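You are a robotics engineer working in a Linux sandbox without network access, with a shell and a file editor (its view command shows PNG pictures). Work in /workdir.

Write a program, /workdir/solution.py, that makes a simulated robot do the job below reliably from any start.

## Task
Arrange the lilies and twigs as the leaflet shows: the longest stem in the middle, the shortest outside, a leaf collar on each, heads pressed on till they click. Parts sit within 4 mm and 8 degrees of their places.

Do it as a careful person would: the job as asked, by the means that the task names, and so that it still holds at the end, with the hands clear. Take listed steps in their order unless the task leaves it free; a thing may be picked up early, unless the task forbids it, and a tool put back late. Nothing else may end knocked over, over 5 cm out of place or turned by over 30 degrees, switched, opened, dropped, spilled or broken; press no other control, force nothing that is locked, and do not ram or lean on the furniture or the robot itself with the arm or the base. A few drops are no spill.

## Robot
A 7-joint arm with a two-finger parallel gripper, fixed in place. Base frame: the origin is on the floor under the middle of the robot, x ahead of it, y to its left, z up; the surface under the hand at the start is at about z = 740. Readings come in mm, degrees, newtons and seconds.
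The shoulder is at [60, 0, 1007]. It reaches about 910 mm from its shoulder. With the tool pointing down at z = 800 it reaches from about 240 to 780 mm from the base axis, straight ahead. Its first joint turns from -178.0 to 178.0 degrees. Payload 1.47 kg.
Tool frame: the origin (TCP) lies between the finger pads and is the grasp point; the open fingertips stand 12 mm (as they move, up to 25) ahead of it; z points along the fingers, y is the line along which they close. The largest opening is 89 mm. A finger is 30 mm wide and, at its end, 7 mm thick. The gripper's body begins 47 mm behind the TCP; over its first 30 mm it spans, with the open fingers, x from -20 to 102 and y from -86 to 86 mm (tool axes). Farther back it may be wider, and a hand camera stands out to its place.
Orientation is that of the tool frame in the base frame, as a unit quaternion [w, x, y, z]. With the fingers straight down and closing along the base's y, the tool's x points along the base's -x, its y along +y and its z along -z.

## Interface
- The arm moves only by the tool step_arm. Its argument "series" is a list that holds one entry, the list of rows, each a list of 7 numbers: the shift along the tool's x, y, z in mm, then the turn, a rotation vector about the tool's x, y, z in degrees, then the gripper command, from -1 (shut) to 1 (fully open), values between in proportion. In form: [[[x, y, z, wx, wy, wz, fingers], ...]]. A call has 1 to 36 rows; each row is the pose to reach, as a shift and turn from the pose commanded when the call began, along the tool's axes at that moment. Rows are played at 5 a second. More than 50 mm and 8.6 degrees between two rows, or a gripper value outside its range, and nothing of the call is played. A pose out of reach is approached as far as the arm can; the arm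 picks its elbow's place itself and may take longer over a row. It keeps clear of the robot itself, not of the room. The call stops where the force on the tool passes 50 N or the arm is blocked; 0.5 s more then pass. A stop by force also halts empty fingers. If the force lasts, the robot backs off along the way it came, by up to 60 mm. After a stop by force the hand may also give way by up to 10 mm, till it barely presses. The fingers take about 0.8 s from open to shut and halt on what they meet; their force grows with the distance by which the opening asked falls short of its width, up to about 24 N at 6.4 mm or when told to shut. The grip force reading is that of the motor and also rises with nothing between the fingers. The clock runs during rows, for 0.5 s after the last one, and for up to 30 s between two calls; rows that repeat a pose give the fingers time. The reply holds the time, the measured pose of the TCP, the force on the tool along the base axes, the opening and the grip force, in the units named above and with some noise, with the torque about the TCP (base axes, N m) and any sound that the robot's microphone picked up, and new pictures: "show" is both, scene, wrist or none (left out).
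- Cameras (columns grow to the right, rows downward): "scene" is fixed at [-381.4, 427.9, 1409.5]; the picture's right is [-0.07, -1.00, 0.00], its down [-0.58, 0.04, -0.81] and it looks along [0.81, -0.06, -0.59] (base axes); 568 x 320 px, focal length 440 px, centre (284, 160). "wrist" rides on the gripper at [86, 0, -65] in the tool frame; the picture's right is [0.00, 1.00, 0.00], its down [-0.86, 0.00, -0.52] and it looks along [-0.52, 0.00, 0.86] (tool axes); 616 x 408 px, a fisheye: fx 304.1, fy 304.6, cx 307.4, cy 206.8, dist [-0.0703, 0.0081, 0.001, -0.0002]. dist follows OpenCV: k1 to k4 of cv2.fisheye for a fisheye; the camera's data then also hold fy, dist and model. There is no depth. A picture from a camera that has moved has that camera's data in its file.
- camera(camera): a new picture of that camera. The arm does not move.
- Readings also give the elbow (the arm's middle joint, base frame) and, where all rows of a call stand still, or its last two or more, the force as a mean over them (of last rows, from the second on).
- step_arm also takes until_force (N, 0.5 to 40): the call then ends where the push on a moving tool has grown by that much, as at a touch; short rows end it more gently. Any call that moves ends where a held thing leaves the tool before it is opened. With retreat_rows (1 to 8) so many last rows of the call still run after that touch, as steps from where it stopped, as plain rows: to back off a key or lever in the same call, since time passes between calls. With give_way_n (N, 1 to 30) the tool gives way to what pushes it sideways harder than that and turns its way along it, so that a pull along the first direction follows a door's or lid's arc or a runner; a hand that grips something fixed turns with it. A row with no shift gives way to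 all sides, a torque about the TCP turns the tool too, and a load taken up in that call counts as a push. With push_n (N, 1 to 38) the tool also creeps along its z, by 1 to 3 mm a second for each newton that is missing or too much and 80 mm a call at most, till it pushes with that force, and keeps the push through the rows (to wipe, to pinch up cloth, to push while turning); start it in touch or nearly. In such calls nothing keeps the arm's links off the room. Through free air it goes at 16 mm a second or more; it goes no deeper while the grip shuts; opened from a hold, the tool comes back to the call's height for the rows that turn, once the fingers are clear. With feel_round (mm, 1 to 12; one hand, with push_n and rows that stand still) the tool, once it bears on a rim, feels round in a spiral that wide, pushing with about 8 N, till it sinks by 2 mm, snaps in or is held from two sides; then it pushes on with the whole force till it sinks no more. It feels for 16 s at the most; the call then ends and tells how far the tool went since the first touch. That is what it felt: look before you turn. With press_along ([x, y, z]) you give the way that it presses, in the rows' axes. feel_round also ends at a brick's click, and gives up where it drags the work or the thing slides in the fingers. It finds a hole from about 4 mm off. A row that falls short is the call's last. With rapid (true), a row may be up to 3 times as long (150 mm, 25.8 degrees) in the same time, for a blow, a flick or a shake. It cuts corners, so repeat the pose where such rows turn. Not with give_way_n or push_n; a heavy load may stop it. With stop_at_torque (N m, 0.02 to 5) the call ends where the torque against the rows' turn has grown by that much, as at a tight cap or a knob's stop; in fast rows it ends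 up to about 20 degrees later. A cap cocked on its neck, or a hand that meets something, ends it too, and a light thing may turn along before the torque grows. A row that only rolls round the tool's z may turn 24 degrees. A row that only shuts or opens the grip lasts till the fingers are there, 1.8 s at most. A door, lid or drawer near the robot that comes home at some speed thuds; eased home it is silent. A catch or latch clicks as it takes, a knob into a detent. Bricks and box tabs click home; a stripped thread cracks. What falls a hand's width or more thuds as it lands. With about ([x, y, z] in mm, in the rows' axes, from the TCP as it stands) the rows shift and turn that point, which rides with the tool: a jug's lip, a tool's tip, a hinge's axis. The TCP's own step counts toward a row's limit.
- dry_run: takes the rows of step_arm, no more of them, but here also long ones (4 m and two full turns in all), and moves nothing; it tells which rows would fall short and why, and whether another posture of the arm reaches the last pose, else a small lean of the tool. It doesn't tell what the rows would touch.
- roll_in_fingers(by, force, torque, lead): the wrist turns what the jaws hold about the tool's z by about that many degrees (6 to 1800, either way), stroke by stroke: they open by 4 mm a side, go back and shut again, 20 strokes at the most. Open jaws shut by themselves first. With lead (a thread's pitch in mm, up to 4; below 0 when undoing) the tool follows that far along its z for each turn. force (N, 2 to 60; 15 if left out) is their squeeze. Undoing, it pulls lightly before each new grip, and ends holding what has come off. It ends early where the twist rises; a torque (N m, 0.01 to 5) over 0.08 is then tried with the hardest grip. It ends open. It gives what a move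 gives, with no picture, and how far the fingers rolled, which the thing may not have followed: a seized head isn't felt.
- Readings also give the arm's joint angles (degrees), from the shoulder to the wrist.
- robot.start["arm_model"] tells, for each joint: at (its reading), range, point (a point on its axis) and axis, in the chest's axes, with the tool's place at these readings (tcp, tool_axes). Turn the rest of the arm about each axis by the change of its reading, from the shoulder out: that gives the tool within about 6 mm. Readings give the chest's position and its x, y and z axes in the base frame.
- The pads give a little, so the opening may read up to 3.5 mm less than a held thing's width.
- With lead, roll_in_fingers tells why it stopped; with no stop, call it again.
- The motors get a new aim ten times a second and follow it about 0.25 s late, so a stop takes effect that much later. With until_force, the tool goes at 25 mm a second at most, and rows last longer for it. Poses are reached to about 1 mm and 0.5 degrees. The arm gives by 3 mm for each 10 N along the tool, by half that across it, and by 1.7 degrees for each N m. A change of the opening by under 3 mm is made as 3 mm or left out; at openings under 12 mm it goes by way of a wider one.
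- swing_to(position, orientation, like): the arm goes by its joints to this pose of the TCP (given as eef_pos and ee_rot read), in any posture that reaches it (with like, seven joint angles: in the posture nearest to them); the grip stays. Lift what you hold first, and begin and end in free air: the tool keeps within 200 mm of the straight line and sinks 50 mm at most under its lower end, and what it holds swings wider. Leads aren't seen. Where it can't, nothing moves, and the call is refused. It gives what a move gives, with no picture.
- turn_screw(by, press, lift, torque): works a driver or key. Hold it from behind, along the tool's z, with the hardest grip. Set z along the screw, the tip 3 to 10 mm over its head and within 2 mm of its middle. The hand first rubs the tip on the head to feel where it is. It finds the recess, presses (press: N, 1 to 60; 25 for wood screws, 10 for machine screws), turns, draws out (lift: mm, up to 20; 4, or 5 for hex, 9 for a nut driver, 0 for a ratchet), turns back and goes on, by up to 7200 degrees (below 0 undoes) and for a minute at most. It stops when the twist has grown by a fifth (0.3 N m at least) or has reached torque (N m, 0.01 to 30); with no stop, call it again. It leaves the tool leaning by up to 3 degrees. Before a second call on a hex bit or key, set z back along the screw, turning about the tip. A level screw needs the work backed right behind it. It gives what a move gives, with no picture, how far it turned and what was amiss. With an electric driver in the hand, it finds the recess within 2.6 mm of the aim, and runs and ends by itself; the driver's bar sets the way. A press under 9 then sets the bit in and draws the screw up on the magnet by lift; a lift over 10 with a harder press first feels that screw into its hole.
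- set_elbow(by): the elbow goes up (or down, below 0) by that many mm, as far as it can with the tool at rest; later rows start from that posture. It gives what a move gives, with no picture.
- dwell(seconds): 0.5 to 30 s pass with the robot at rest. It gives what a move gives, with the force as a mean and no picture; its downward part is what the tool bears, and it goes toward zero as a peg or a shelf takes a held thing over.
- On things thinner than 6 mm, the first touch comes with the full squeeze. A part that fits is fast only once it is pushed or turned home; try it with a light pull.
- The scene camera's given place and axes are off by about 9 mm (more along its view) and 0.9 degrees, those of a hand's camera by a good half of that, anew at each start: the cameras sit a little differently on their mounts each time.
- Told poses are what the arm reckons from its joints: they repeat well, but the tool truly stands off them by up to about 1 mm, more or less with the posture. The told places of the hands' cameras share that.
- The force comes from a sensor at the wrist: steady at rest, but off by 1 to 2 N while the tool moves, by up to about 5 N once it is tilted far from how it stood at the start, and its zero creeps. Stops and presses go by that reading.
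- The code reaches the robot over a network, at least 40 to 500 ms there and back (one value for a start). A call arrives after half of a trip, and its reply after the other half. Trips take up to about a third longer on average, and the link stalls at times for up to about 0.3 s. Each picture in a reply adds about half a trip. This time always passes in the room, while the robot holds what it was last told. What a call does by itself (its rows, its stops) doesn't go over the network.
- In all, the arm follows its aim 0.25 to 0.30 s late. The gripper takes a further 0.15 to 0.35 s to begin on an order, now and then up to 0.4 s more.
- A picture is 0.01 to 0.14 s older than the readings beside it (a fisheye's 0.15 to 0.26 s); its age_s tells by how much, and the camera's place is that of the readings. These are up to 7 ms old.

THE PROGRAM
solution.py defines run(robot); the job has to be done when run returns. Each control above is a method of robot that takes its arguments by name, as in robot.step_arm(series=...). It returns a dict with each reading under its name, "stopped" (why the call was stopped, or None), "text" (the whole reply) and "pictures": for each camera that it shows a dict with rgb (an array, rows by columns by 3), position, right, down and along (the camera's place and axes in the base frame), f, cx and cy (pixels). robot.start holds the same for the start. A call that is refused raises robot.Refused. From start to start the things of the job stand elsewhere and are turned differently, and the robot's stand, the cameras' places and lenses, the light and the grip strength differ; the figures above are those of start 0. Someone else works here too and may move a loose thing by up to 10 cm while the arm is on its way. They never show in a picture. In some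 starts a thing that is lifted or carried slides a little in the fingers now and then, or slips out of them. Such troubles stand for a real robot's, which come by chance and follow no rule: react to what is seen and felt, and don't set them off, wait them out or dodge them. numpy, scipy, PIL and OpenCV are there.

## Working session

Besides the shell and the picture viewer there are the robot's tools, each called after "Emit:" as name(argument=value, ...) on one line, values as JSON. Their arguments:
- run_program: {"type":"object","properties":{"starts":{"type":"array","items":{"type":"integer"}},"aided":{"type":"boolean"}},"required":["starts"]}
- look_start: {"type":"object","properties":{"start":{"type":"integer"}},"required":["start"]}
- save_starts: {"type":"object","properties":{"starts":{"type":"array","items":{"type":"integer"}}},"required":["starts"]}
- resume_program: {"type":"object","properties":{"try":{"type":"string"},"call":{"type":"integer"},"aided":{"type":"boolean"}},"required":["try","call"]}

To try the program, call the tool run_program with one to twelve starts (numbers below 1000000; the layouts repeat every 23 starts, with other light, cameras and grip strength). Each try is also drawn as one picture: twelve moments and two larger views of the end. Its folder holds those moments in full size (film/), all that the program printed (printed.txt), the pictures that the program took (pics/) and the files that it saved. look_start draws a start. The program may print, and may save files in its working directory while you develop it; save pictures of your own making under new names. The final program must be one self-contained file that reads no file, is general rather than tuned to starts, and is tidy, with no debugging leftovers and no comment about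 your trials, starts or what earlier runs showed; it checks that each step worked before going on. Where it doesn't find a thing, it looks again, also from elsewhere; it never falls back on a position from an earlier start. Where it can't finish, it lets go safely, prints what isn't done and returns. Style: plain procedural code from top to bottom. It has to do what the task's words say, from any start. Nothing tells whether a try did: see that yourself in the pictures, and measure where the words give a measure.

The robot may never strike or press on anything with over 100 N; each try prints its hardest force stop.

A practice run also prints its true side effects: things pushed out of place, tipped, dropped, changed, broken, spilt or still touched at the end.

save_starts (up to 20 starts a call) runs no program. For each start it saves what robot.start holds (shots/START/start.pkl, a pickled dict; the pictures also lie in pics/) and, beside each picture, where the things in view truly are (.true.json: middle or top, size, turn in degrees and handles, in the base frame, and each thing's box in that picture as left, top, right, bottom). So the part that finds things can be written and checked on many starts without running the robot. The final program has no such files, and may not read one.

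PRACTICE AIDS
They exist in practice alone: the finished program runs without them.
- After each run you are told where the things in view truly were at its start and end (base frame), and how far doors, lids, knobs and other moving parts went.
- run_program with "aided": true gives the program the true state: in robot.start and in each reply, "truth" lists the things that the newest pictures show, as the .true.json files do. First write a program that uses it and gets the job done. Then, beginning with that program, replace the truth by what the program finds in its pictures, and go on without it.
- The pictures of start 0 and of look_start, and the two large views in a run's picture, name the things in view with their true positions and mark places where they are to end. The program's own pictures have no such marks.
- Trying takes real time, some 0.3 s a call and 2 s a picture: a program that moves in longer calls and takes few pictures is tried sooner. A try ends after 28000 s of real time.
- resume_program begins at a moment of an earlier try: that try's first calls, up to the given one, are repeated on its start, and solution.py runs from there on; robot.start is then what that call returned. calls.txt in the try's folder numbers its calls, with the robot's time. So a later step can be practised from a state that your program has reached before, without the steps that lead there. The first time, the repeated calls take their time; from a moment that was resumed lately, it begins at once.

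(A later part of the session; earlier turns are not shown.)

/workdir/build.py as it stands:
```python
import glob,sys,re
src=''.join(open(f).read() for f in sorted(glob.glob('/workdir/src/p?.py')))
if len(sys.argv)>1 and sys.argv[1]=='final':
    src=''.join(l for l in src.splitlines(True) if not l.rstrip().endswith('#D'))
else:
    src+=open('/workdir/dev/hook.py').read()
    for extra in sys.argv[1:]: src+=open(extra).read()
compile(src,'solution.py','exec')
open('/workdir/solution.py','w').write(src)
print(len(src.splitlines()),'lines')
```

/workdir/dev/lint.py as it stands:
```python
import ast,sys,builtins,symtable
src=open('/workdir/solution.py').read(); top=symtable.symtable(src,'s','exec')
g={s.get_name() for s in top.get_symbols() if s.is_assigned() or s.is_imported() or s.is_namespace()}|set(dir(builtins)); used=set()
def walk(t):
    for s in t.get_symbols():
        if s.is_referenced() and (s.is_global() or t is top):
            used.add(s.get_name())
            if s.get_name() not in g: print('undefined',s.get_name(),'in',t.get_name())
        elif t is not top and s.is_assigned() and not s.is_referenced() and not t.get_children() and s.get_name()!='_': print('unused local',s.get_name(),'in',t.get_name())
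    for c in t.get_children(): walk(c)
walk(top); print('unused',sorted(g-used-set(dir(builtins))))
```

```bash
cd /workdir && ls && python build.py && python dev/lint.py | grep -v "unused local"; wc -l src/*.py solution.py; ls runs 2>/dev/null | tail -5
```

```text
build.py
dev
fz
lg
mont.py
pics
runs
shots
sm
solution.py
src
src_v1
src_v2
src_v3
src_v4
src_v5
src_v6
src_v7
src_v8
start0
tab.py
v
2674 lines
unused ['DEFAULTS', 'log_grasps', 'run', 'stem_shape']
   282 src/p1.py
   288 src/p2.py
   221 src/p3.py
   371 src/p4.py
   470 src/p5.py
   380 src/p6.py
   610 src/p7.py
  2674 solution.py
  5296 total
031_start77
031_start78
031_start83
031_start89
031_start91
```

```bash
cd /workdir && cat src/p1*.py src/p3*.py
```

```text
"""Arranges silk lilies and willow twigs in their stand, in the order of the leaflet.

Lengths are in mm and angles in degrees. A pose is a 4 x 4 matrix, in the base frame unless
said otherwise. A part's origin is the middle of its foot and its z runs along its axis.
"""
from contextlib import suppress
from functools import cache
from itertools import islice, product

import cv2
import numpy as np
from numpy.linalg import inv, norm
from scipy.optimize import least_squares
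from scipy.spatial import cKDTree
from scipy.spatial.transform import Rotation


class Record:
    """A bundle of named values."""

    def __init__(self, **values):
        vars(self).update(values)


class Trouble(Exception):
    """A step did not work out and has to be begun again from a fresh look."""


S = Record()    # what is known of the robot and the table; filled in by run()


# ---------------------------------------------------------------- geometry

UP = np.array([0.0, 0.0, 1.0])


def unit(v):
    return v / (norm(v, axis=-1, keepdims=True) + 1e-9)


def vectors(x, y, z):
    return np.stack(np.broadcast_arrays(x, y, z), -1).astype(float)


def pose_of(position, axes=np.eye(3)):
    position, axes = np.asarray(position, float), np.asarray(axes, float)
    pose = np.zeros(np.broadcast_shapes(position.shape[:-1], axes.shape[:-2]) + (4, 4))
    pose[..., :3, :3], pose[..., :3, 3], pose[..., 3, 3] = axes, position, 1
    return pose


def shift(x=0, y=0, z=0):
    return pose_of(vectors(x, y, z))


def turn(x=0, y=0, z=0):
    """The rotation by this rotation vector."""
    vector = vectors(x, y, z)
    axes = Rotation.from_rotvec(vector.reshape(-1, 3), degrees=True).as_matrix()
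    return pose_of(np.zeros(3), axes.reshape(vector.shape[:-1] + (3, 3)))


def hand_axes(heading, tilt):
    """The tool pointing down, its camera toward the heading, its fingers leaning that way by tilt."""
    return turn(z=heading) @ turn(y=np.negative(tilt)) @ turn(x=180)


def rotation_vector(pose):
    return Rotation.from_matrix(pose[..., :3, :3]).as_rotvec(degrees=True)


def apply(pose, points):
    """Points (n, 3) carried by one pose or by a stack of poses."""
    return np.asarray(points) @ np.swapaxes(pose[..., :3, :3], -1, -2) + pose[..., None, :3, 3]


def point_of(pose, x=0, y=0, z=0):
    return pose[..., :3, :3] @ np.array([x, y, z], float) + pose[..., :3, 3]


def between(a, b, shares):
    """Poses on the straight way from a to b."""
    way = inv(a) @ b
    shares = np.asarray(shares, float)[:, None]
    return a @ pose_of(shares * way[:3, 3]) @ turn(*(shares * rotation_vector(way)).T)


def apart(a, b):
    """The distance and the angle between two poses."""
    way = inv(a) @ b
    return norm(way[..., :3, 3], axis=-1), norm(rotation_vector(way), axis=-1)


def angle_between(a, b):
    return np.degrees(np.arctan2(norm(np.cross(a, b)), a @ b))


def bearing(v):
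    return np.degrees(np.arctan2(v[..., 1], v[..., 0]))


def cos(angle):
    return np.cos(np.radians(angle))


def sin(angle):
    return np.sin(np.radians(angle))


def combinations(*values):
    """Every combination of the values, as one flat array for each argument."""
    return [a.ravel() for a in np.meshgrid(*values, indexing="ij")]


def ramp(value, zero, one):
    return np.clip((value - zero) / (one - zero), 0, 1)


# ---------------------------------------------------------------- the parts and the fixtures

TABLE, GREEN, PLANT, WHITE, YELLOW, BRASS, WOOD, BARK, THING, LIGHT = range(10)    # colour classes

STEM_LENGTH = {"long": 150, "medium": 125, "short": 100}
TWIG_LENGTH = 209.5
BUD_HEIGHTS = np.array([71, 91, 107, 122, 140, 156, 172, 190, 206])
BUD_ANGLES = 137.5 * np.arange(9)
SOCKET_DEPTH, RACK_DEPTH = 27.5, 30
COLLAR_DROP = 52      # a collar rests this far under the top of its stem
HEAD_DEPTH = 12.5     # a head has clicked when the stem is this deep in it
HEAD_HEIGHT = 61.5

# The sockets in the stand's frame: x and y of the mouth, then the lean toward x and toward y.
SOCKET_TABLE = [(-132, -22.3, -10, 0), (-66, -22.3, -5, 0), (0, -22.3, 0, 0), (66, -22.3, 5, 0),
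                (132, -22.3, 10, 0), (-103, 30.3, -7, 7), (-35, 30.3, -3, 7), (35, 30.3, 3, 7),
                (103, 30.3, 7, 7)]
SOCKETS = [shift(x, y, 65.5) @ turn(-back, side) @ shift(z=-SOCKET_DEPTH)
           for x, y, side, back in SOCKET_TABLE]

# The fixtures' footprints (x and y from, x and y to), their heights, and the pegs of the board.
FOOTPRINTS = {"board": (-120, -140, 120, 140), "rack": (-82, -132, 82, 132),
              "stand": (-165, -52, 165, 52), "leaflet": (-210, 0, 210, 195)}
HEIGHTS = {"board": 12, "rack": 36, "stand": 42, "leaflet": 265}
PEGS = np.array([(x, y, 18) for x, ys in ((70, (-115, -57.5, 0, 57.5, 115)), (-10, (-95, 0, 95)),
                                          (-95, (-47.5, 47.5))) for y in ys])

# The leaflet's steps: which part goes to which socket, and how it is turned there.
STEPS = [("twig", 5, 0), ("twig", 6, 0), ("twig", 7, 0), ("twig", 8, 0),
         ("long", 2, 0), ("medium", 1, 0), ("medium", 3, 0), ("short", 0, 0), ("short", 4, 0),
         ("collar", 0, 55), ("collar", 4, 125), ("collar", 1, 115), ("collar", 3, 65),
         ("collar", 2, 80),
         ("white", 0, 0), ("white", 4, 0), ("yellow", 1, 0), ("yellow", 3, 0), ("white", 2, 0)]
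RODS, HEADS = ("twig", *STEM_LENGTH), ("white", "yellow")
SORTS = {"twig": "twig", **dict.fromkeys(STEM_LENGTH, "stem"), "collar": "collar",
         **dict.fromkeys(HEADS, "head")}
NAMES = {"twig": "twig", **{kind: f"{kind} stem" for kind in STEM_LENGTH}, "collar": "leaf collar",
         **{kind: f"{kind} head" for kind in HEADS}}

# A shape is made of:
#   tubes: bodies of revolution (pose, h0, r0, h1, r1, colour, ends that show against others),
#   rims:  fixed edge points (points, outward directions, colour),
#   balls: spheres (x, y, z, radius) that fill it,
#   patches: convex pieces (corners, colour), for telling what hides what.


def balls_along(profile, pitch=5):
    heights, radii = np.transpose(profile)
    h = np.linspace(heights[0], heights[-1], int(np.ptp(heights) / pitch) + 2)
    return np.column_stack([0 * h, 0 * h, h, np.interp(h, heights, radii)])


def blade(profile, angles):
    """The edges, their outward directions, the ribs and the strips of leaves round the axis.

    The profile lists radius, height and half width from the root to the tip."""
    r, h, w = np.transpose(profile)
    tip = unit(vectors(r[-1] - r[-2], 0, h[-1] - h[-2]))
    edge = np.vstack([vectors(r, w, h)[:-1], vectors(r, -w, h)[:-1], [[r[-1], 0, h[-1]]]])
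    out = np.vstack([[[0, 1, 0]] * (len(r) - 1), [[0, -1, 0]] * (len(r) - 1), [tip]])
    spins = turn(z=angles)
    strips = np.stack([vectors(r, side * w, h)[k:len(r) - 1 + k] for k in (0, 1) for side in (1, -1)], 1)
    return *[apply(spins, p).reshape(-1, 3) for p in (edge, out, vectors(r, 0, h)[:-1])], [
        apply(spin, strip) for spin in spins for strip in strips]


def patches_of(tubes, strips, colour):
    angle = np.arange(0, 360, 30)
    ring = vectors(cos(angle), sin(angle), 0)
    return [(np.vstack([r0 * ring + h0 * UP, r1 * ring + h1 * UP]), shade)
            for _, h0, r0, h1, r1, shade, _ in tubes] + [(strip, colour) for strip in strips]


def stem_shape(length):
    bead = length - 53
    return Record(tubes=[(np.eye(4), 0, 3, length, 3, GREEN, (0, 1)),
                         (np.eye(4), bead - 2.8, 5.3, bead - 1.2, 5.3, GREEN, (0, 1))], rims=[],
                  balls=np.vstack([balls_along([(3, 3), (length - 2, 3)]), [0, 0, bead - 2, 5.5]]),
                  middle=length / 2, band=2)


def twig_shape():
    buds = vectors(4.8 * cos(BUD_ANGLES), 4.8 * sin(BUD_ANGLES), BUD_HEIGHTS)
    return Record(tubes=[(np.eye(4), 0, 3, TWIG_LENGTH, 2.2, BARK, (0, 1))], rims=[], buds=buds,
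                  balls=np.vstack([balls_along([(3, 3), (TWIG_LENGTH - 1, 2.3)]),
                                   np.column_stack([buds, np.full(9, 3.2)])]),
                  middle=TWIG_LENGTH / 2, band=2)


def collar_shape():
    leaf = [(12, 13.7, 5.2), (17, 20, 7.1), (22, 24, 7.3), (27, 27, 6.7), (32, 28.4, 5.3),
            (37, 28.8, 3.2), (41.4, 28.2, 0)]
    edge, out, rib, strips = blade(leaf, [0, 180])
    tubes, fill = [(np.eye(4), 0, 7, 15, 7, GREEN, (0, 1))], np.vstack([edge * [1, 0.7, 1], rib])
    return Record(tubes=tubes, rims=[(edge, out, GREEN)], patches=patches_of(tubes, strips, GREEN),
                  balls=np.vstack([balls_along([(6, 7), (9, 7)]),
                                   np.column_stack([fill, np.full(len(fill), 2)])]),
                  middle=12, band=2)


def head_shape(colour):
    petal = [(17, 51, 7.8), (19, 56, 8), (22.5, 60, 5.8), (27.4, 61.3, 0)]
    edge, out, rib, strips = blade(petal, np.arange(0, 360, 60))
    tubes = [(np.eye(4), 0, 6.75, 18, 6.75, GREEN, (0,)), (np.eye(4), 18, 7.4, 30.6, 13.4, PLANT, ()),
             (np.eye(4), 30.6, 13.4, 50, 17.9, colour, ())]
    fill = np.vstack([edge, rib])
    return Record(tubes=tubes, rims=[(edge, out, colour)], patches=patches_of(tubes, strips, colour),
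                  balls=np.vstack([balls_along([(5, 6.75), (17, 6.75), (31, 12.5), (46, 16.5)]),
                                   np.column_stack([fill, np.full(len(fill), 1.5)])]),
                  middle=30, band=2)


def block_shape(length, width, height, colour, corner=0):
    """A block on the table, known by its upright sides."""
    x, y = np.linspace(-1, 1, 14) * (length / 2 - corner - 4), np.linspace(-1, 1, 10) * (
        width / 2 - corner - 4)
    edge = np.vstack([vectors(x, width / 2, 0), vectors(x, -width / 2, 0),
                      vectors(length / 2, y, 0), vectors(-length / 2, y, 0)])
    out = np.repeat([[0, 1, 0], [0, -1, 0], [1, 0, 0], [-1, 0, 0]], [14, 14, 10, 10], axis=0)
    return Record(tubes=[], rims=[], sides=(edge, out, colour),
                  size=np.array([length, width, height]), middle=0, band=7)


def sockets_shape(sockets):
    """Brass tubes, each with a bright lip round a dark hole."""
    angle = np.arange(0, 360, 30 if len(sockets) > 1 else 20)
    ring = vectors(cos(angle), sin(angle), 0)
    lip, out = np.vstack([7 * ring, 4 * ring]) + SOCKET_DEPTH * UP, np.vstack([ring, -ring])
    return Record(tubes=[(socket, 8, 6.3, 23, 6.3, BRASS, ()) for socket in sockets],
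                  rims=[(apply(socket, lip), out, LIGHT) for socket in sockets], middle=0, band=1.4)


def stand_shape():
    shape = block_shape(330, 105, 35, WOOD, corner=25)
    shape.tubes = [(socket, 8, 6.3, 25, 6.3, BRASS, ()) for socket in SOCKETS]
    return shape


def leaflet_shape():
    """The leaflet's origin is the middle of its front edge; its face leans back along y."""
    x, rise = np.linspace(-200, 200, 20), np.linspace(10, 250, 12)
    edge = np.vstack([vectors(x, 0, 1), vectors(210, 0.6 * rise, rise),
                      vectors(-210, 0.6 * rise, rise)])
    out = np.repeat([[0, -1, 0], [1, 0, 0], [-1, 0, 0]], [20, 12, 12], axis=0)
    return Record(tubes=[], rims=[(edge, out, THING)], middle=0, band=8)


SHAPES = {"twig": twig_shape(), "collar": collar_shape(), "white": head_shape(WHITE),
          "yellow": head_shape(YELLOW), "stand": stand_shape(), "leaflet": leaflet_shape(),
          "sockets": sockets_shape(SOCKETS), "socket": sockets_shape([np.eye(4)]),
          "buds": Record(**{**vars(twig_shape()), "tubes": []}),
          "board": block_shape(240, 280, 12, WOOD), "rack": block_shape(165, 265, 36, WOOD),
          **{name: stem_shape(length) for name, length in STEM_LENGTH.items()}}


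@cache
def sunk_shape(kind):
    """What shows of a rod whose foot is in the rack or in a socket."""
    shape, (frame, _, *rest, _) = SHAPES[kind], SHAPES[kind].tubes[0]
    return Record(**{**vars(shape), "tubes": [(frame, RACK_DEPTH + 3, *rest, (1,)), *shape.tubes[1:]]})


def shape_at(kind, pose):
    return sunk_shape(kind) if kind in RODS and pose[2, 2] > 0.9 else SHAPES[kind]


# ---------------------------------------------------------------- the hand and what is in its way

FULL_GAP = 88.8
CAMERA_BOXES = 3


def fingertip(gap):
    """How far the fingertips stand ahead of the TCP at this opening."""
    return np.interp(gap, [0, 20, 40, 56, 70, 80, 88.8], [24.4, 24.1, 22.5, 20.3, 17.3, 14.3, 11])


def hand_boxes(gap):
    """The low and high corners of boxes that fill the hand; the camera's boxes come last."""
    tip, side = fingertip(gap), gap / 2
    finger = [(-15, side, tip - 15, 15, side + 6.5, tip),
              (-15, side, tip - 37, 15, side + 11.5, tip - 15),
              (-15, side + 2, tip - 52, 15, side + 20, tip - 36),
              (-16, 8, -47, 16, min(side + 34, 70), tip - 48),
              (-16, 8, -80, 16, min(side + 48, 86), -40)]
    boxes = finger + [(x0, -y1, z0, x1, -y0, z1) for x0, y0, z0, x1, y1, z1 in finger]
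    boxes += [(-21, -50, -75, 21, 50, -47), (-26, -51, -172, 26, 49, -70),
              (-38, -30, -150, 38, 30, -95), (-55, -17, -118, -20, 17, -80),
              (76, -13, -88, 103, 13, -58), (55, -10, -112, 98, 10, -80),
              (26, -8, -128, 68, 8, -98)]
    boxes = np.array(boxes, np.float32)
    return boxes[:, :3], boxes[:, 3:]


def box_points(low, high):
    """The corners of a box and the middles of its edges and faces."""
    return vectors(*combinations(*np.linspace(low, high, 3).T))


def moved_balls(pose, balls, grow=0.0):
    return np.column_stack([apply(pose, balls[:, :3]), balls[:, 3] + grow])


@cache
def fixture_balls(name):
    """Spheres along a fixture's upper edges and in its pegs or sockets."""
    x0, y0, x1, y1 = FOOTPRINTS[name]
    top = HEIGHTS[name] - 2
    corners = vectors([x0, x1, x1, x0, x0], [y0, y0, y1, y1, y0], top)
    if name == "leaflet":
        corners = vectors([x0, x0, x1, x1], [0, 0.6 * top, 0.6 * top, 0], [0, top, top, 0])
    edges = np.vstack([np.linspace(a, b, int(norm(b - a) / 10))
                       for a, b in zip(corners, corners[1:])])
    balls = [np.column_stack([edges, np.full(len(edges), 2)])]
    if name == "board":
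        balls.append(np.column_stack([PEGS, np.full(len(PEGS), 4.5)]))
    if name == "stand":
        balls += [moved_balls(socket, balls_along([(8, 8.5), (21, 8.5)])) for socket in SOCKETS]
    return np.vstack(balls)


def obstacles(target=None):
    """Spheres for all that stands on the table, with a margin round all but the target."""
    balls = [moved_balls(pose, fixture_balls(name)) for name, pose in S.fixtures.items()]
    balls += [moved_balls(place_of(part), SHAPES[part.kind].balls, 1.5)
              for part in S.parts if part is not target]
    return np.vstack([np.zeros((0, 4))] + balls)


def solid_distance(points):
    """About how far the points are from the table, the fixtures' bodies and the walls."""
    distance = np.minimum(points[..., 2] - S.floor, depth_in(S.outline, points, walls_only=True))
    for name, pose in S.fixtures.items():
        x, y, z = np.moveaxis(apply(inv(pose).astype(points.dtype), points), -1, 0)
        x0, y0, x1, y1 = FOOTPRINTS[name]
        front = (0.6 * z - y) / 1.17 - 5 if name == "leaflet" else y0 - y
        beside = np.maximum(np.maximum(x0 - x, x - x1), np.maximum(front, y - y1)) - 1.5
        distance = np.minimum(distance, np.maximum(beside, z - HEIGHTS[name]))
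    return distance


def ball_distance(poses, gap, balls):
    """For each pose of the tool, how far the hand is from the nearest of the spheres."""
    centres = apply(poses, [[30, 0, -62]])[:, 0]
    balls = balls[cKDTree(centres).query(balls[:, :3])[0] < 200]
    local = apply(inv(poses).astype(np.float32), balls[:, :3].astype(np.float32))
    low, high = hand_boxes(gap)
    pose, ball = np.nonzero((np.abs(local - [30, 0, -62]) < [125, 135, 140]).all(-1))
    outside = np.abs(local[pose, ball][:, None] - (low + high) / 2) - (high - low) / 2
    distance = np.full(len(poses), 45.0)
    np.minimum.at(distance, pose, norm(np.maximum(outside, 0), axis=-1).min(1) - balls[ball, 3])
    return distance


def spheres_distance(centres, radii, balls):
    """For each set of spheres (m, n, 3), how far it is from the solids and from other spheres."""
    distance = solid_distance(centres) - radii
    if len(balls):
        reach, nearest = cKDTree(balls[:, :3]).query(centres)
        distance = np.minimum(distance, reach - balls[nearest, 3] - radii)
    return distance.min(-1)


def hand_distance(poses, gap):
    """For each pose of the tool, how far the hand is from the solids."""
    points = np.vstack([box_points(*box) for box in zip(*hand_boxes(gap))]).astype(np.float32)
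    return solid_distance(apply(poses.astype(np.float32), points)).min(-1)


def load_distance(poses, load, balls):
    """For each pose of the tool, how far the part in it is from everything else."""
    held = moved_balls(load.in_hand, SHAPES[load.kind].balls)
    return spheres_distance(apply(poses, held[:, :3]), held[:, 3], balls)


def clearance(poses, gap=None):
    """For each pose of the tool, how far the hand and what it holds are from everything else."""
    balls, gap = obstacles(), S.gap if gap is None else gap
    distance = np.minimum(ball_distance(poses, gap, balls), hand_distance(poses, gap))
    return np.minimum(distance, load_distance(poses, S.load, balls)) if S.load else distance


def line(a, b, pitch=8):
    """Poses close together on the straight way from a to b."""
    distance, angle = apart(a, b)
    return between(a, b, np.linspace(0, 1, int((distance + 3 * angle) / pitch) + 2))


# ---------------------------------------------------------------- the arm's postures

def arm_model(start):
    model = start["arm_model"]
    chest = pose_of(start["chest position"], np.transpose(start["chest axes"]))
    axes = unit(np.array(model["axis"]) @ chest[:3, :3].T)
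    tool = chest @ pose_of(model["tcp"], np.transpose(model["tool_axes"]))
    tool[:3, :3] = Rotation.from_matrix(tool[:3, :3]).as_matrix()
    return Record(at=np.array(model["at"]), limits=np.transpose(model["range"]), axes=axes,
                  points=apply(chest, model["point"]), tool=tool,
                  crosses=np.cross(np.eye(3), axes[:, None]))


def forward(joints):
    """For postures (n, 7): the tool's poses, and a point on each joint's axis and its direction."""
    angles = (joints - S.arm.at)[..., None, None]
    spins = np.eye(3) + sin(angles) * S.arm.crosses + (1 - cos(angles)) * (S.arm.crosses @ S.arm.crosses)
    spin, offset, points, axes = np.eye(3)[None], np.zeros((len(joints), 3)), [], []
    for k, point in enumerate(S.arm.points):
        points.append(spin @ point + offset)
        spin = spin @ spins[:, k]
        axes.append(spin @ S.arm.axes[k])
        offset = points[-1] - spin @ point
    return pose_of(offset, spin) @ S.arm.tool, np.stack(points, 1), np.stack(axes, 1)


def reach_left(poses):
    """How much farther from the shoulder the wrist could go, at these poses of the tool."""
    shoulder, elbow, wrist = S.arm.points[[1, 3, 5]]
    x, y, z = apply(inv(poses), [shoulder])[:, 0].T
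    wx, wy, wz = apply(inv(S.arm.tool), [wrist])[0]
    span = norm(elbow - shoulder) + norm(wrist - elbow)
    return span - 3 - np.hypot(np.hypot(x, y) - np.hypot(wx, wy), z - wz)


def solve(poses, joints, rounds, margin=7):
    """The postures near the given ones that reach the poses, and whether each does."""
    low, high = S.arm.limits + [[margin], [-margin]]
    joints = np.broadcast_to(joints, (len(poses), 7))
    for _ in range(rounds):
        tools, points, axes = forward(joints)
        error = np.hstack([poses[:, :3, 3] - tools[:, :3, 3], 200 * np.radians(
            rotation_vector(poses[:, :3, :3] @ tools[:, :3, :3].transpose(0, 2, 1)))])
        effect = np.concatenate([np.cross(axes, tools[:, None, :3, 3] - points), 200 * axes], 2)
        for _ in range(2):
            change = (effect @ np.linalg.solve(effect.transpose(0, 2, 1) @ effect + 100 * np.eye(6),
                                               error[..., None]))[..., 0]
            stuck = ((joints <= low) & (change < 0)) | ((joints >= high) & (change > 0))
            effect = effect * ~stuck[..., None]
        change = np.degrees(change)
        change *= np.minimum(1, 25 / (np.abs(change).max(1, keepdims=True) + 1e-9))
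        joints = np.clip(joints + change, low, high)
    return joints, norm(error, axis=1) < 0.5


def arm_distance(joints):
    """For each posture, how far the arm's links are from everything on the table.

    The forearm ends in a plate that holds the wrist from one side."""
    tools, points, axes = forward(joints)
    flange, back, plate = points[:, 6], tools[:, :3, 2], points[:, 5] - 45 * axes[:, 5]
    links = [(flange - 25 * back, flange - 97 * back, 3), (flange - 97 * back, points[:, 5], 3),
             (points[:, 5], points[:, 3], 9), (plate, plate - 120 * axes[:, 4], 4)]
    centres = np.concatenate([np.linspace(*link, axis=1) for link in links], 1)
    return spheres_distance(centres, np.repeat([46, 52, 55, 50], [3, 3, 9, 4]), obstacles())


def strain(joints):
    """How awkward postures are: twisted, stretched, folded back or near a joint's limit."""
    margin = np.minimum(joints - S.arm.limits[0], S.arm.limits[1] - joints)
    easy = np.clip(joints, [-97, -38, -180, 50, -110, -15, -180], [97, 180, 180, 135, 110, 180, 180])
    return (np.abs(joints) @ [0, 0, 0.2, 0, 0.1, 0, 0.03] + 2.5 * np.maximum(0, 28 - margin).sum(1)
            + np.abs(joints - easy) @ [1, 2, 0, 1.5, 1, 1.5, 0])


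def best_postures(stops):
    """For each series of poses (m, k, 4, 4): a posture at its first pose from which the others are
    reached in turn, and its cost; the cost is infinite where there is none."""
    twist, wrist = combinations([0, -45, 45], np.arange(4))
    seeds = np.zeros((len(stops), len(twist), 7)) + [0, 10, 0, 85, 0, 0, 0]
    seeds[..., 0] = bearing(stops[:, :1, :3, 3].reshape(-1, 1, 3) - S.arm.points[0]) - 0.5 * twist
    seeds[..., 2], seeds[..., 4:6] = twist, np.array([(0, 75), (80, 70), (-80, 70), (0, -10)])[wrist]
    seeds, stops = seeds.reshape(-1, 7), np.repeat(stops, len(twist), 0)
    seeds[:, 6] = bearing((inv(forward(seeds)[0]) @ stops[:, 0])[:, :3, 0])
    first, reached = solve(stops[:, 0], seeds, 25)
    cost, joints = np.where(reached, 0.0, np.inf), first.copy()
    for k in range(stops.shape[1]):
        live = np.isfinite(cost)
        if live.any():
            after, reached = solve(stops[live, k], joints[live], 8)
            room = arm_distance(after)
            fine = reached & (np.abs(after - joints[live]).max(1) < 45) & (room > 3)
            effort = strain(after) + np.maximum(0, 25 - room)
            cost[live] = np.maximum(cost[live], np.where(fine, effort, np.inf))
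            joints[live] = after
    best = cost.reshape(-1, len(twist)).argmin(1) + np.arange(0, len(cost), len(twist))
    return first[best], cost[best]
```

```bash
cd /workdir && cat src/p5*.py
```

```text
# ---------------------------------------------------------------- moving

def tool_pose():
    w, x, y, z = S.reading["ee_rot"]
    return pose_of(S.reading["eef_pos"], Rotation.from_quat([x, y, z, w]).as_matrix())


def posture():
    return np.array(S.reading["joint angles"], float)


def note(reply):
    """Takes in the readings of a reply, and notices when the fingers have lost their part."""
    S.reading, S.gap = reply, reply["finger_gap"]
    heard = " ".join(line for line in reply["text"].splitlines() if line.startswith("heard"))
    S.clicked |= "snap" in heard or "click" in heard
    S.alarmed |= "thud" in heard
    log_reply(reply)  #D
    if S.load and (S.gap < 0.7 * S.load.grasp.width - 2.5 or "left" in (reply["stopped"] or "")):
        kind, S.load = S.load.kind, None
        S.last_seen.append((kind, tool_pose()[:3, 3]))
        raise Trouble(f"the {NAMES[kind]} slipped out of the fingers")


def send(steps, **options):
    """Plays these steps, each a pose in the frame of the tool as it stands."""
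    rows = np.column_stack([steps[:, :3, 3], rotation_vector(steps),
                            np.full(len(steps), 2 * S.order / FULL_GAP - 1)])
    note(S.robot.step_arm(series=[rows.tolist()], **options))


def play(step, pace=30, rest=0, **options):
    """Moves straight on by this step, pace mm in each row, then rests for some rows."""
    distance, angle = apart(np.eye(4), step)
    count = min(int(max(distance, 5 * angle) / pace) + 1, 36 - rest)
    send(between(np.eye(4), step, np.minimum(np.arange(1, count + rest + 1) / count, 1)), **options)


def check_arrival(goal):
    if S.reading["stopped"] or apart(tool_pose(), goal)[0] > 8:
        S.alarmed |= "force" in (S.reading["stopped"] or "")
        raise Trouble("the arm did not get where it was sent")


def go(goal, pace=30, rest=1, **options):
    """Goes straight to the goal through free air; gently where that leads close by something."""
    here = tool_pose()
    if apart(here, goal)[0] > 3 and clearance(line(here, goal)).min() < 18:
        options.setdefault("until_force", 10)
    play(inv(here) @ goal, pace, rest, **options)
    check_arrival(goal)


def feel_toward(goal, force, pace=3):
    """Goes gently toward the goal; tells whether it got there without meeting anything."""
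    play(inv(tool_pose()) @ goal, pace, until_force=force)
    return not S.reading["stopped"]


def set_fingers(gap):
    S.order = gap
    play(np.eye(4), rest=3)


def follow(poses, joints):
    """The postures that the arm takes up by itself along these poses, or None if it cannot."""
    postures = [joints]
    for pose in poses[::-5][::-1]:
        (after,), (reached,) = solve(pose[None], postures[-1], 8, margin=0)
        if not reached or np.abs(after - postures[-1]).max() > 35:
            return None
        postures.append(after)
    return np.array(postures)


def keeps_off_base(poses):
    radius = norm(poses[:, :2, 3], axis=1)
    return radius.min() > min(200, radius[0] - 4)


def straight_way(poses, joints, margin):
    """The posture at the end of a way that is free and within reach, or None."""
    free = keeps_off_base(poses) and clearance(poses).min() > margin
    postures = follow(poses, joints) if free else None
    if postures is None:
        return None
    distance = arm_distance(postures)
    return postures[-1] if distance.min() > min(distance[0] - 3, 8) else None


def room_at(poses):
    """The margin to keep on short ways that begin or end at these poses."""
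    return np.clip(clearance(np.array(poses)).min() - 1.5, 0.2, 5)


def exits_after(back, slants, pose, joints):
    """Ways out into free air that lead this far back along the tool, then up at these slants."""
    margin, corner, ways = room_at([pose]), pose @ shift(z=-back), []
    at_first = min(clearance(pose[None])[0] - 1.5, margin)
    start = straight_way(line(pose, corner), joints, at_first)
    for slant in slants if start is not None else ():
        here, reached = corner, start
        for rise in (0, 40, 90, 150, 220, 300):
            end = pose_of(rise * (UP + slant)) @ corner
            reached = straight_way(line(here, end), reached, margin if back + rise > 50 else at_first)
            if reached is None:
                break
            if (rise or not slant.any()) and clearance(end[None])[0] > 20:
                ways.append((back + rise * (1 + norm(slant)), [corner] * bool(back) + [end], reached))
            here = end
    return ways


def exits(pose, joints):
    """Ways from a pose out into free air: their lengths, corners and last postures."""
    angle = bearing(-pose[:3, 3]) + np.arange(0, 360, 45)
    slants = np.vstack([np.zeros(3), 0.7 * vectors(cos(angle), sin(angle), 0)])
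    return ([way for back in (0, 50) for way in exits_after(back, slants[:2], pose, joints)]
            or [way for back in (0, 50, 110) for way in exits_after(back, slants, pose, joints)])


def ready_fingers(gap):
    """Sets the empty fingers to this opening, after going where they have room for that."""
    def has_room(pose):
        return min(clearance(pose[None], trial)[0] for trial in np.linspace(S.gap, gap, 5)) > 5

    if not has_room(tool_pose()):
        ways = [way for way in exits(tool_pose(), posture()) if has_room(way[1][-1])]
        go_by(min(ways, key=lambda way: way[0], default=(0, []))[1])
    before = S.order
    set_fingers(gap)
    if S.gap > gap + 4:
        set_fingers(before)
        raise Trouble("there was something between the fingers")


def swing_is_free(start, end, arm_margin):
    joints = np.linspace(start, end, int(np.abs(end - start).max() / 2.5) + 2)
    for samples in (joints[::6], joints):
        tools = forward(samples)[0]
        if (not keeps_off_base(tools) or clearance(tools).min() < 15
                or arm_distance(samples).min() < arm_margin):
            return False
    return True


def arc_between(start, end):
    """The way of the tool when the joints turn evenly between two postures."""
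    return forward(np.linspace(start, end, int(2 * np.abs(end - start).max()) + 2))[0]


def swing(arc):
    """Leads the tool along an arc."""
    distance, angle = apart(arc[:-1], arc[1:])
    rows = np.cumsum(np.maximum(distance / 32, angle / 5.5)).astype(int)
    arc = arc[1:][np.diff(rows, append=-1) != 0]
    for piece in np.array_split(arc, len(arc) // 25 + 1):
        send(inv(tool_pose()) @ piece)
        check_arrival(piece[-1])


def go_by(corners):
    for pose in corners:
        if apart(tool_pose(), pose)[0] > 2:
            go(pose, rest=0)


def arm_room(joints, way):
    """The least distance of the arm from everything, along a way that begins in this posture."""
    postures = follow(way, joints)
    return -np.inf if postures is None else arm_distance(postures).min()


def will_do(joints, planned, onward):
    """Whether a posture leaves the arm about as much room on the way onward as the planned one."""
    return arm_room(joints, onward) >= min(arm_room(planned, onward) - 4, 12)


def swing_by_joints(end):
    """Turns the joints evenly to this posture, in stages; tells whether the robot would."""
    stages = np.linspace(posture(), end, int(np.abs(end - posture()).max() / 40) + 2)[1:]
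    log('untwist', posture(), end)  #D
    for stage, tool in zip(stages, forward(stages)[0]):
        x, y, z, w = Rotation.from_matrix(tool[:3, :3]).as_quat().tolist()
        try:
            note(S.robot.swing_to(position=tool[:3, 3].tolist(), orientation=[w, x, y, z],
                                  like=stage.tolist()))
        except S.robot.Refused:
            log('  refused', posture(), stage, __import__('sys').exc_info()[1])  #D
            return False
        check_arrival(tool)
    return True


def route(goal, joints, onward):
    """Rises as little as is needed, swings over and comes down at the goal, if there is a way.

    Where the arm would not by itself take up a posture fit for the way onward, it is led to one."""
    ways_out, ways_in = exits(tool_pose(), posture()), exits(goal, joints)
    if not ways_out or not ways_in:
        return False
    margin = min(15, arm_distance(np.array([way[2] for way in ways_out])).max() - 3)
    pairs = sorted(product(ways_out, ways_in), key=lambda pair: pair[0][0] + pair[1][0])
    free = (pair for pair in pairs[:150] if swing_is_free(pair[0][2], pair[1][2], margin))
    for (_, out, start), (_, back, end) in islice(free, 1):
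        arc, corners = arc_between(start, end), [*back[::-1], goal]
        postures = follow(np.vstack([arc[::4], *map(line, corners, corners[1:])]), start)
        go_by(out)
        if (postures is not None and arm_distance(postures).min() >= min(margin, 5)
                and np.diff(strain(np.array([joints, postures[-1]]))) < 18
                and will_do(postures[-1], joints, onward)):
            swing(arc)
        elif not swing_by_joints(end):
            return False
        go_by(corners[1:])
        return True
    return False


def travel(goal, joints, then=None):
    """Brings the tool to the goal in about this posture, clear of all that is known, and so that
    it can then go straight on to another pose; if need be by way of a pose high over the table."""
    here, onward = tool_pose(), line(goal, goal if then is None else then)
    distance, angle = apart(here, goal)
    if distance < 150 and angle < 45:
        there = distance + angle < 2
        end = posture() if there else straight_way(line(here, goal), posture(), room_at([here, goal]))
        if end is not None and will_do(end, joints, onward):
            return None if there else go(goal, rest=0)
    if route(goal, joints, onward):
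        return None
    hubs = np.array([[joints[0], -14, joints[2], 87, 0, 106, joints[6]],
                     [bearing(goal[:3, 3]), -14, 0, 87, 0, 106, 0],
                     [bearing(here[:3, 3]), -14, 0, 87, 0, 106, 0]])
    for hub, pose in zip(hubs, forward(hubs)[0]) if exits(goal, joints) else ():
        log('hub', hub)  #D
        if route(pose, hub, pose[None]) and route(goal, joints, onward):
            return None
    S.setbacks += [goal, goal]
    raise Trouble("there is no free way to the next place")


def setback_cost(poses):
    """The cost of these poses of the tool for having led to trouble since the last success."""
    return sum(30 * ((distance < 40) & (angle < 25))
               for distance, angle in (apart(failed, poses) for failed in S.setbacks))


def check_arm_room(goal):
    if arm_room(posture(), line(tool_pose(), goal)) < -2:
        raise Trouble("the arm has no room to go on")


def back_away():
    """Draws the hand back from whatever it is near."""
    here = tool_pose()
    ends = [here @ shift(z=-45), shift(z=45) @ here, shift(z=30) @ here @ shift(z=-30)]
    feel_toward(max(ends, key=lambda end: clearance(line(here, end)[1:]).clip(None, 8).mean()), 10, 5)


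# ---------------------------------------------------------------- looking

def picture_at(pose):
    go(pose, rest=2, show="wrist")
    return S.reading["pictures"]["wrist"]


def look(pose):
    view = hand_view(picture_at(pose), S.gap)
    log_view(view)  #D
    return view


def look_twice(pose, base=32):
    """Two views from round a pose, well apart across the line of sight if there is room."""
    margin, sight, views = room_at([pose]), (pose @ S.camera)[:3, 2], []
    for x, y, back, rise in ((0, 1, 0, 0), (0, -1, 0, 0), (0, 1, 0, 1), (0, -1, 0, 1), (0, 1, 1, 0),
                             (0, -1, 1, 0), (0, 0, 0, 0), (-1, 0, 1, 0), (1, 0, 0, 0), (0, 0, 2, 0),
                             (0, 1, 0, 2), (0, -1, 0, 2), (0, 0, 0, 2), (0, 0, 0, 3), (0, 0, 3, 0)):
        trial = shift(z=30 * rise) @ pose @ shift(base * x, base * y, -30 * back)
        if views and norm(np.cross(trial[:3, 3] - views[0].tool[:3, 3], sight)) < 0.8 * base:
            continue
        ways = [line(tool_pose(), trial), np.vstack([line(tool_pose(), pose), line(pose, trial)])]
        for k, way in enumerate(ways):
            if straight_way(np.vstack([way, line(trial, pose)]), posture(), margin) is not None:
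                if k:
                    go(pose, rest=0)
                views.append(look(trial))
                break
        if len(views) == 2:
            return views
    return (views or [look(pose)]) + [look(pose)]


def facing(point, heading, tilt, distance):
    """The tool's poses from which the camera has the point in the middle of its picture."""
    sight = S.camera[:3, 3] + np.multiply.outer(distance, S.camera[:3, 2])
    return pose_of(point) @ hand_axes(heading, tilt) @ pose_of(-sight)


def visit(poses, costs):
    """Travels to the best of these poses that is free and within reach; None if there is none."""
    free = np.nonzero((clearance(poses) > 25) & (reach_left(poses) > 0)
                      & (norm(poses[:, :2, 3], axis=1) > 240))[0]
    free = free[np.argsort(costs[free])[:40]]
    if not len(free):
        return None
    joints, effort = best_postures(poses[free, None])
    for k in np.argsort(effort + costs[free])[:2]:
        if np.isfinite(effort[k]):
            try:
                travel(poses[free[k]], joints[k])
                return poses[free[k]]
            except Trouble:
                if S.reading["stopped"]:
                    raise
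    return None


def without_load(views):
    """The views with the part in the fingers marked as unknown."""
    if not S.load:
        return views
    return [blank_out(view, [piece for piece, _ in pieces_of(S.load.kind, view.tool @ S.load.in_hand)])
            for view in views]


def look_around(point, distance, headings=(0,), tilt=20):
    """Pairs of views of a place, from about this far and from about these sides."""
    views = []
    for heading in headings:
        swerve, lean, farther = combinations([0, -25, 25, -50, 50], [0, -18, 18, 36], [0, 60, 130, 220])
        pose = visit(facing(point, bearing(point) + heading + swerve, tilt + lean, distance + farther),
                     0.4 * np.abs(swerve) + 0.6 * np.abs(lean) + 0.3 * farther)
        if pose is not None:
            views += look_twice(pose, distance / 5)
    return without_load(views)


def ring_pictures(offset):
    """Pictures looking down from two arcs over the table."""
    pictures = []
    for radius, pitch, inset, order in ((400, 34, 20, 1), (640, 24, 130, -1)):
        angles = np.arange(-120, 121, 5.0)
        angles = angles[depth_in(S.outline, radius * vectors(cos(angles), sin(angles), 0)) > inset]
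        if not len(angles):
            continue
        angles = np.linspace(angles[0], angles[-1], int(np.ceil(np.ptp(angles) / pitch)) + 1)
        for angle in angles[::order] + offset * pitch:
            tilt = np.array([31, 20, 8, 42, 20])
            axes = hand_axes(angle, tilt) @ shift(*-S.camera[:3, 3])
            eyes = turn(z=angle) @ shift(radius - np.array([0, 0, 0, 0, 60]), 0, S.table + 450)
            pose = visit(pose_of(eyes[:, :3, 3]) @ axes, np.abs(tilt - 31.0) + [0, 0, 0, 0, 30])
            if pose is not None:
                pictures.append(picture_at(pose))
    return pictures


def survey_views(pictures):
    """Views of these pictures, with the camera's tint and the table's outline judged from them."""
    S.cast = colour_cast(pictures)
    views = [hand_view(picture, S.gap) for picture in pictures]
    S.outline = find_table(views)
    return views


def find_fixtures(views):
    for name in FOOTPRINTS:
        pose = find_fixture(name, views, (500, 0), 800)
        if pose is not None:
            S.fixtures[name] = pose


def first_survey():
    """Learns the hand's camera, the table, the fixtures and the parts."""
    top = shift(z=max(0, S.table + 390 - tool_pose()[2, 3])) @ tool_pose()
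    pictures = [picture_at(top @ turn(z=angle)) for angle in (0, 45, -45)]
    survey_views(pictures)
    for offset in (0, 0.4, -0.3):
        pictures += ring_pictures(offset)
        S.mount = calibrate(pictures)
        find_fixtures(survey_views(pictures))
        if len(S.fixtures) == len(FOOTPRINTS):
            break
    else:
        raise Trouble("the " + " and the ".join(set(FOOTPRINTS) - set(S.fixtures)) + " cannot be found")
    centre = S.fixtures["stand"][:3, 3]
    for heading, tilt in ((-70, 10), (0, 15), (70, 10)):
        swerve, distance = combinations([0, -20, 20], [390, 450, 520])
        pose = visit(facing(centre, bearing(centre) + heading + swerve, tilt, distance),
                     np.abs(swerve) + 0.2 * distance)
        if pose is not None:
            pictures.append(picture_at(pose))
    S.mount = calibrate(pictures)
    views = survey_views(pictures)
    find_fixtures(views)
    find_parts(views, np.array([450, 0, 0]), 950)
    S.floor = S.table
    S.holes = np.array([inv(S.fixtures["rack"]) @ part.pose for part in S.parts if part.score > 0.5
                        and shape_at(part.kind, part.pose) is not SHAPES[part.kind]]).reshape(-1, 4, 4)
    log_world()  #D


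def shows(views, point):
    """The views that have the point near, in the picture and not behind a fixture."""
    return [view for view in best_views(views, point, len(views))
            if norm(eye_of(view)[:3, 3] - point) < 520
            and solid_distance(np.linspace(point + 10 * UP, eye_of(view)[:3, 3], 40)).min() > 0]


def is_gone(part, views):
    """Whether the views show plainly that the part is not where it was."""
    pose = place_of(part)
    shape = shape_at(part.kind, pose)
    views = shows(views, middle_of(part))[:4]
    if len(views) < 2 or max(match(shape, pose, [view])[0] for view in views) > 0.3:
        return False
    views = without(views, all_but(part))
    return match(shape, pose, views)[1] > 0.45 and refit(part.kind, pose, views, 2, 4)[1] < 0.27


def check_fixtures(views):
    """Finds again any fixture that the views show to have been moved."""
    for name in ("stand", "rack", "board"):
        before = S.fixtures[name]
        near = shows(views, point_of(before, z=HEIGHTS[name]))
        score, seen = match(SHAPES[name], before, near)
        if seen < 0.4 or score > 0.22:
            continue
        log('fixture doubt', name, score, seen)  #D
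        around = look_around(before[:3, 3], 430, (0, 50))
        needed = max(0.2, match(SHAPES[name], before, around)[0] + 0.1)
        after = find_fixture(name, around, before[:3, 3], 150, needed)
        if after is not None and apart(before, after)[0] > 4:
            carry([part for part in S.parts if part.step is None
                   and over_fixture(name, middle_of(part)[None])[0]], after @ inv(before))
            S.fixtures[name] = after
            raise Trouble(f"the {name} has been moved")


def review(views, centre, radius=170):
    """Brings what is known of the loose parts round a place up to date."""
    for part in [part for part in S.parts if part.step is None]:
        distance = norm((middle_of(part) - centre)[:2])
        if distance < radius and is_gone(part, views):
            log('gone', part.kind, middle_of(part))  #D
            lose(part)
    if any(map(missing, NAMES)):
        find_parts(views, centre, radius + 40)


def search_last_seen():
    """Looks for the parts that were lost, round the places where that happened."""
    while S.last_seen:
        kind, (x, y, _) = S.last_seen.pop()
        point = np.array([x, y, S.table + 20])
        for distance, headings, radius in ((330, (0,), 200), (420, (-55, 55), 330)):
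            if missing(kind):
                review(look_around(point, distance, headings), point, radius)


def search_table(kind):
    """Looks all over the table for a part of this kind."""
    offset = np.random.default_rng(int(S.reading["t"])).uniform(-0.4, 0.4)
    views = [hand_view(picture, S.gap) for picture in ring_pictures(offset)]
    review(views, np.array([450, 0, 0]), 950)
    if not loose_parts(kind):
        raise Trouble(f"no {NAMES[kind]} is to be seen")
```

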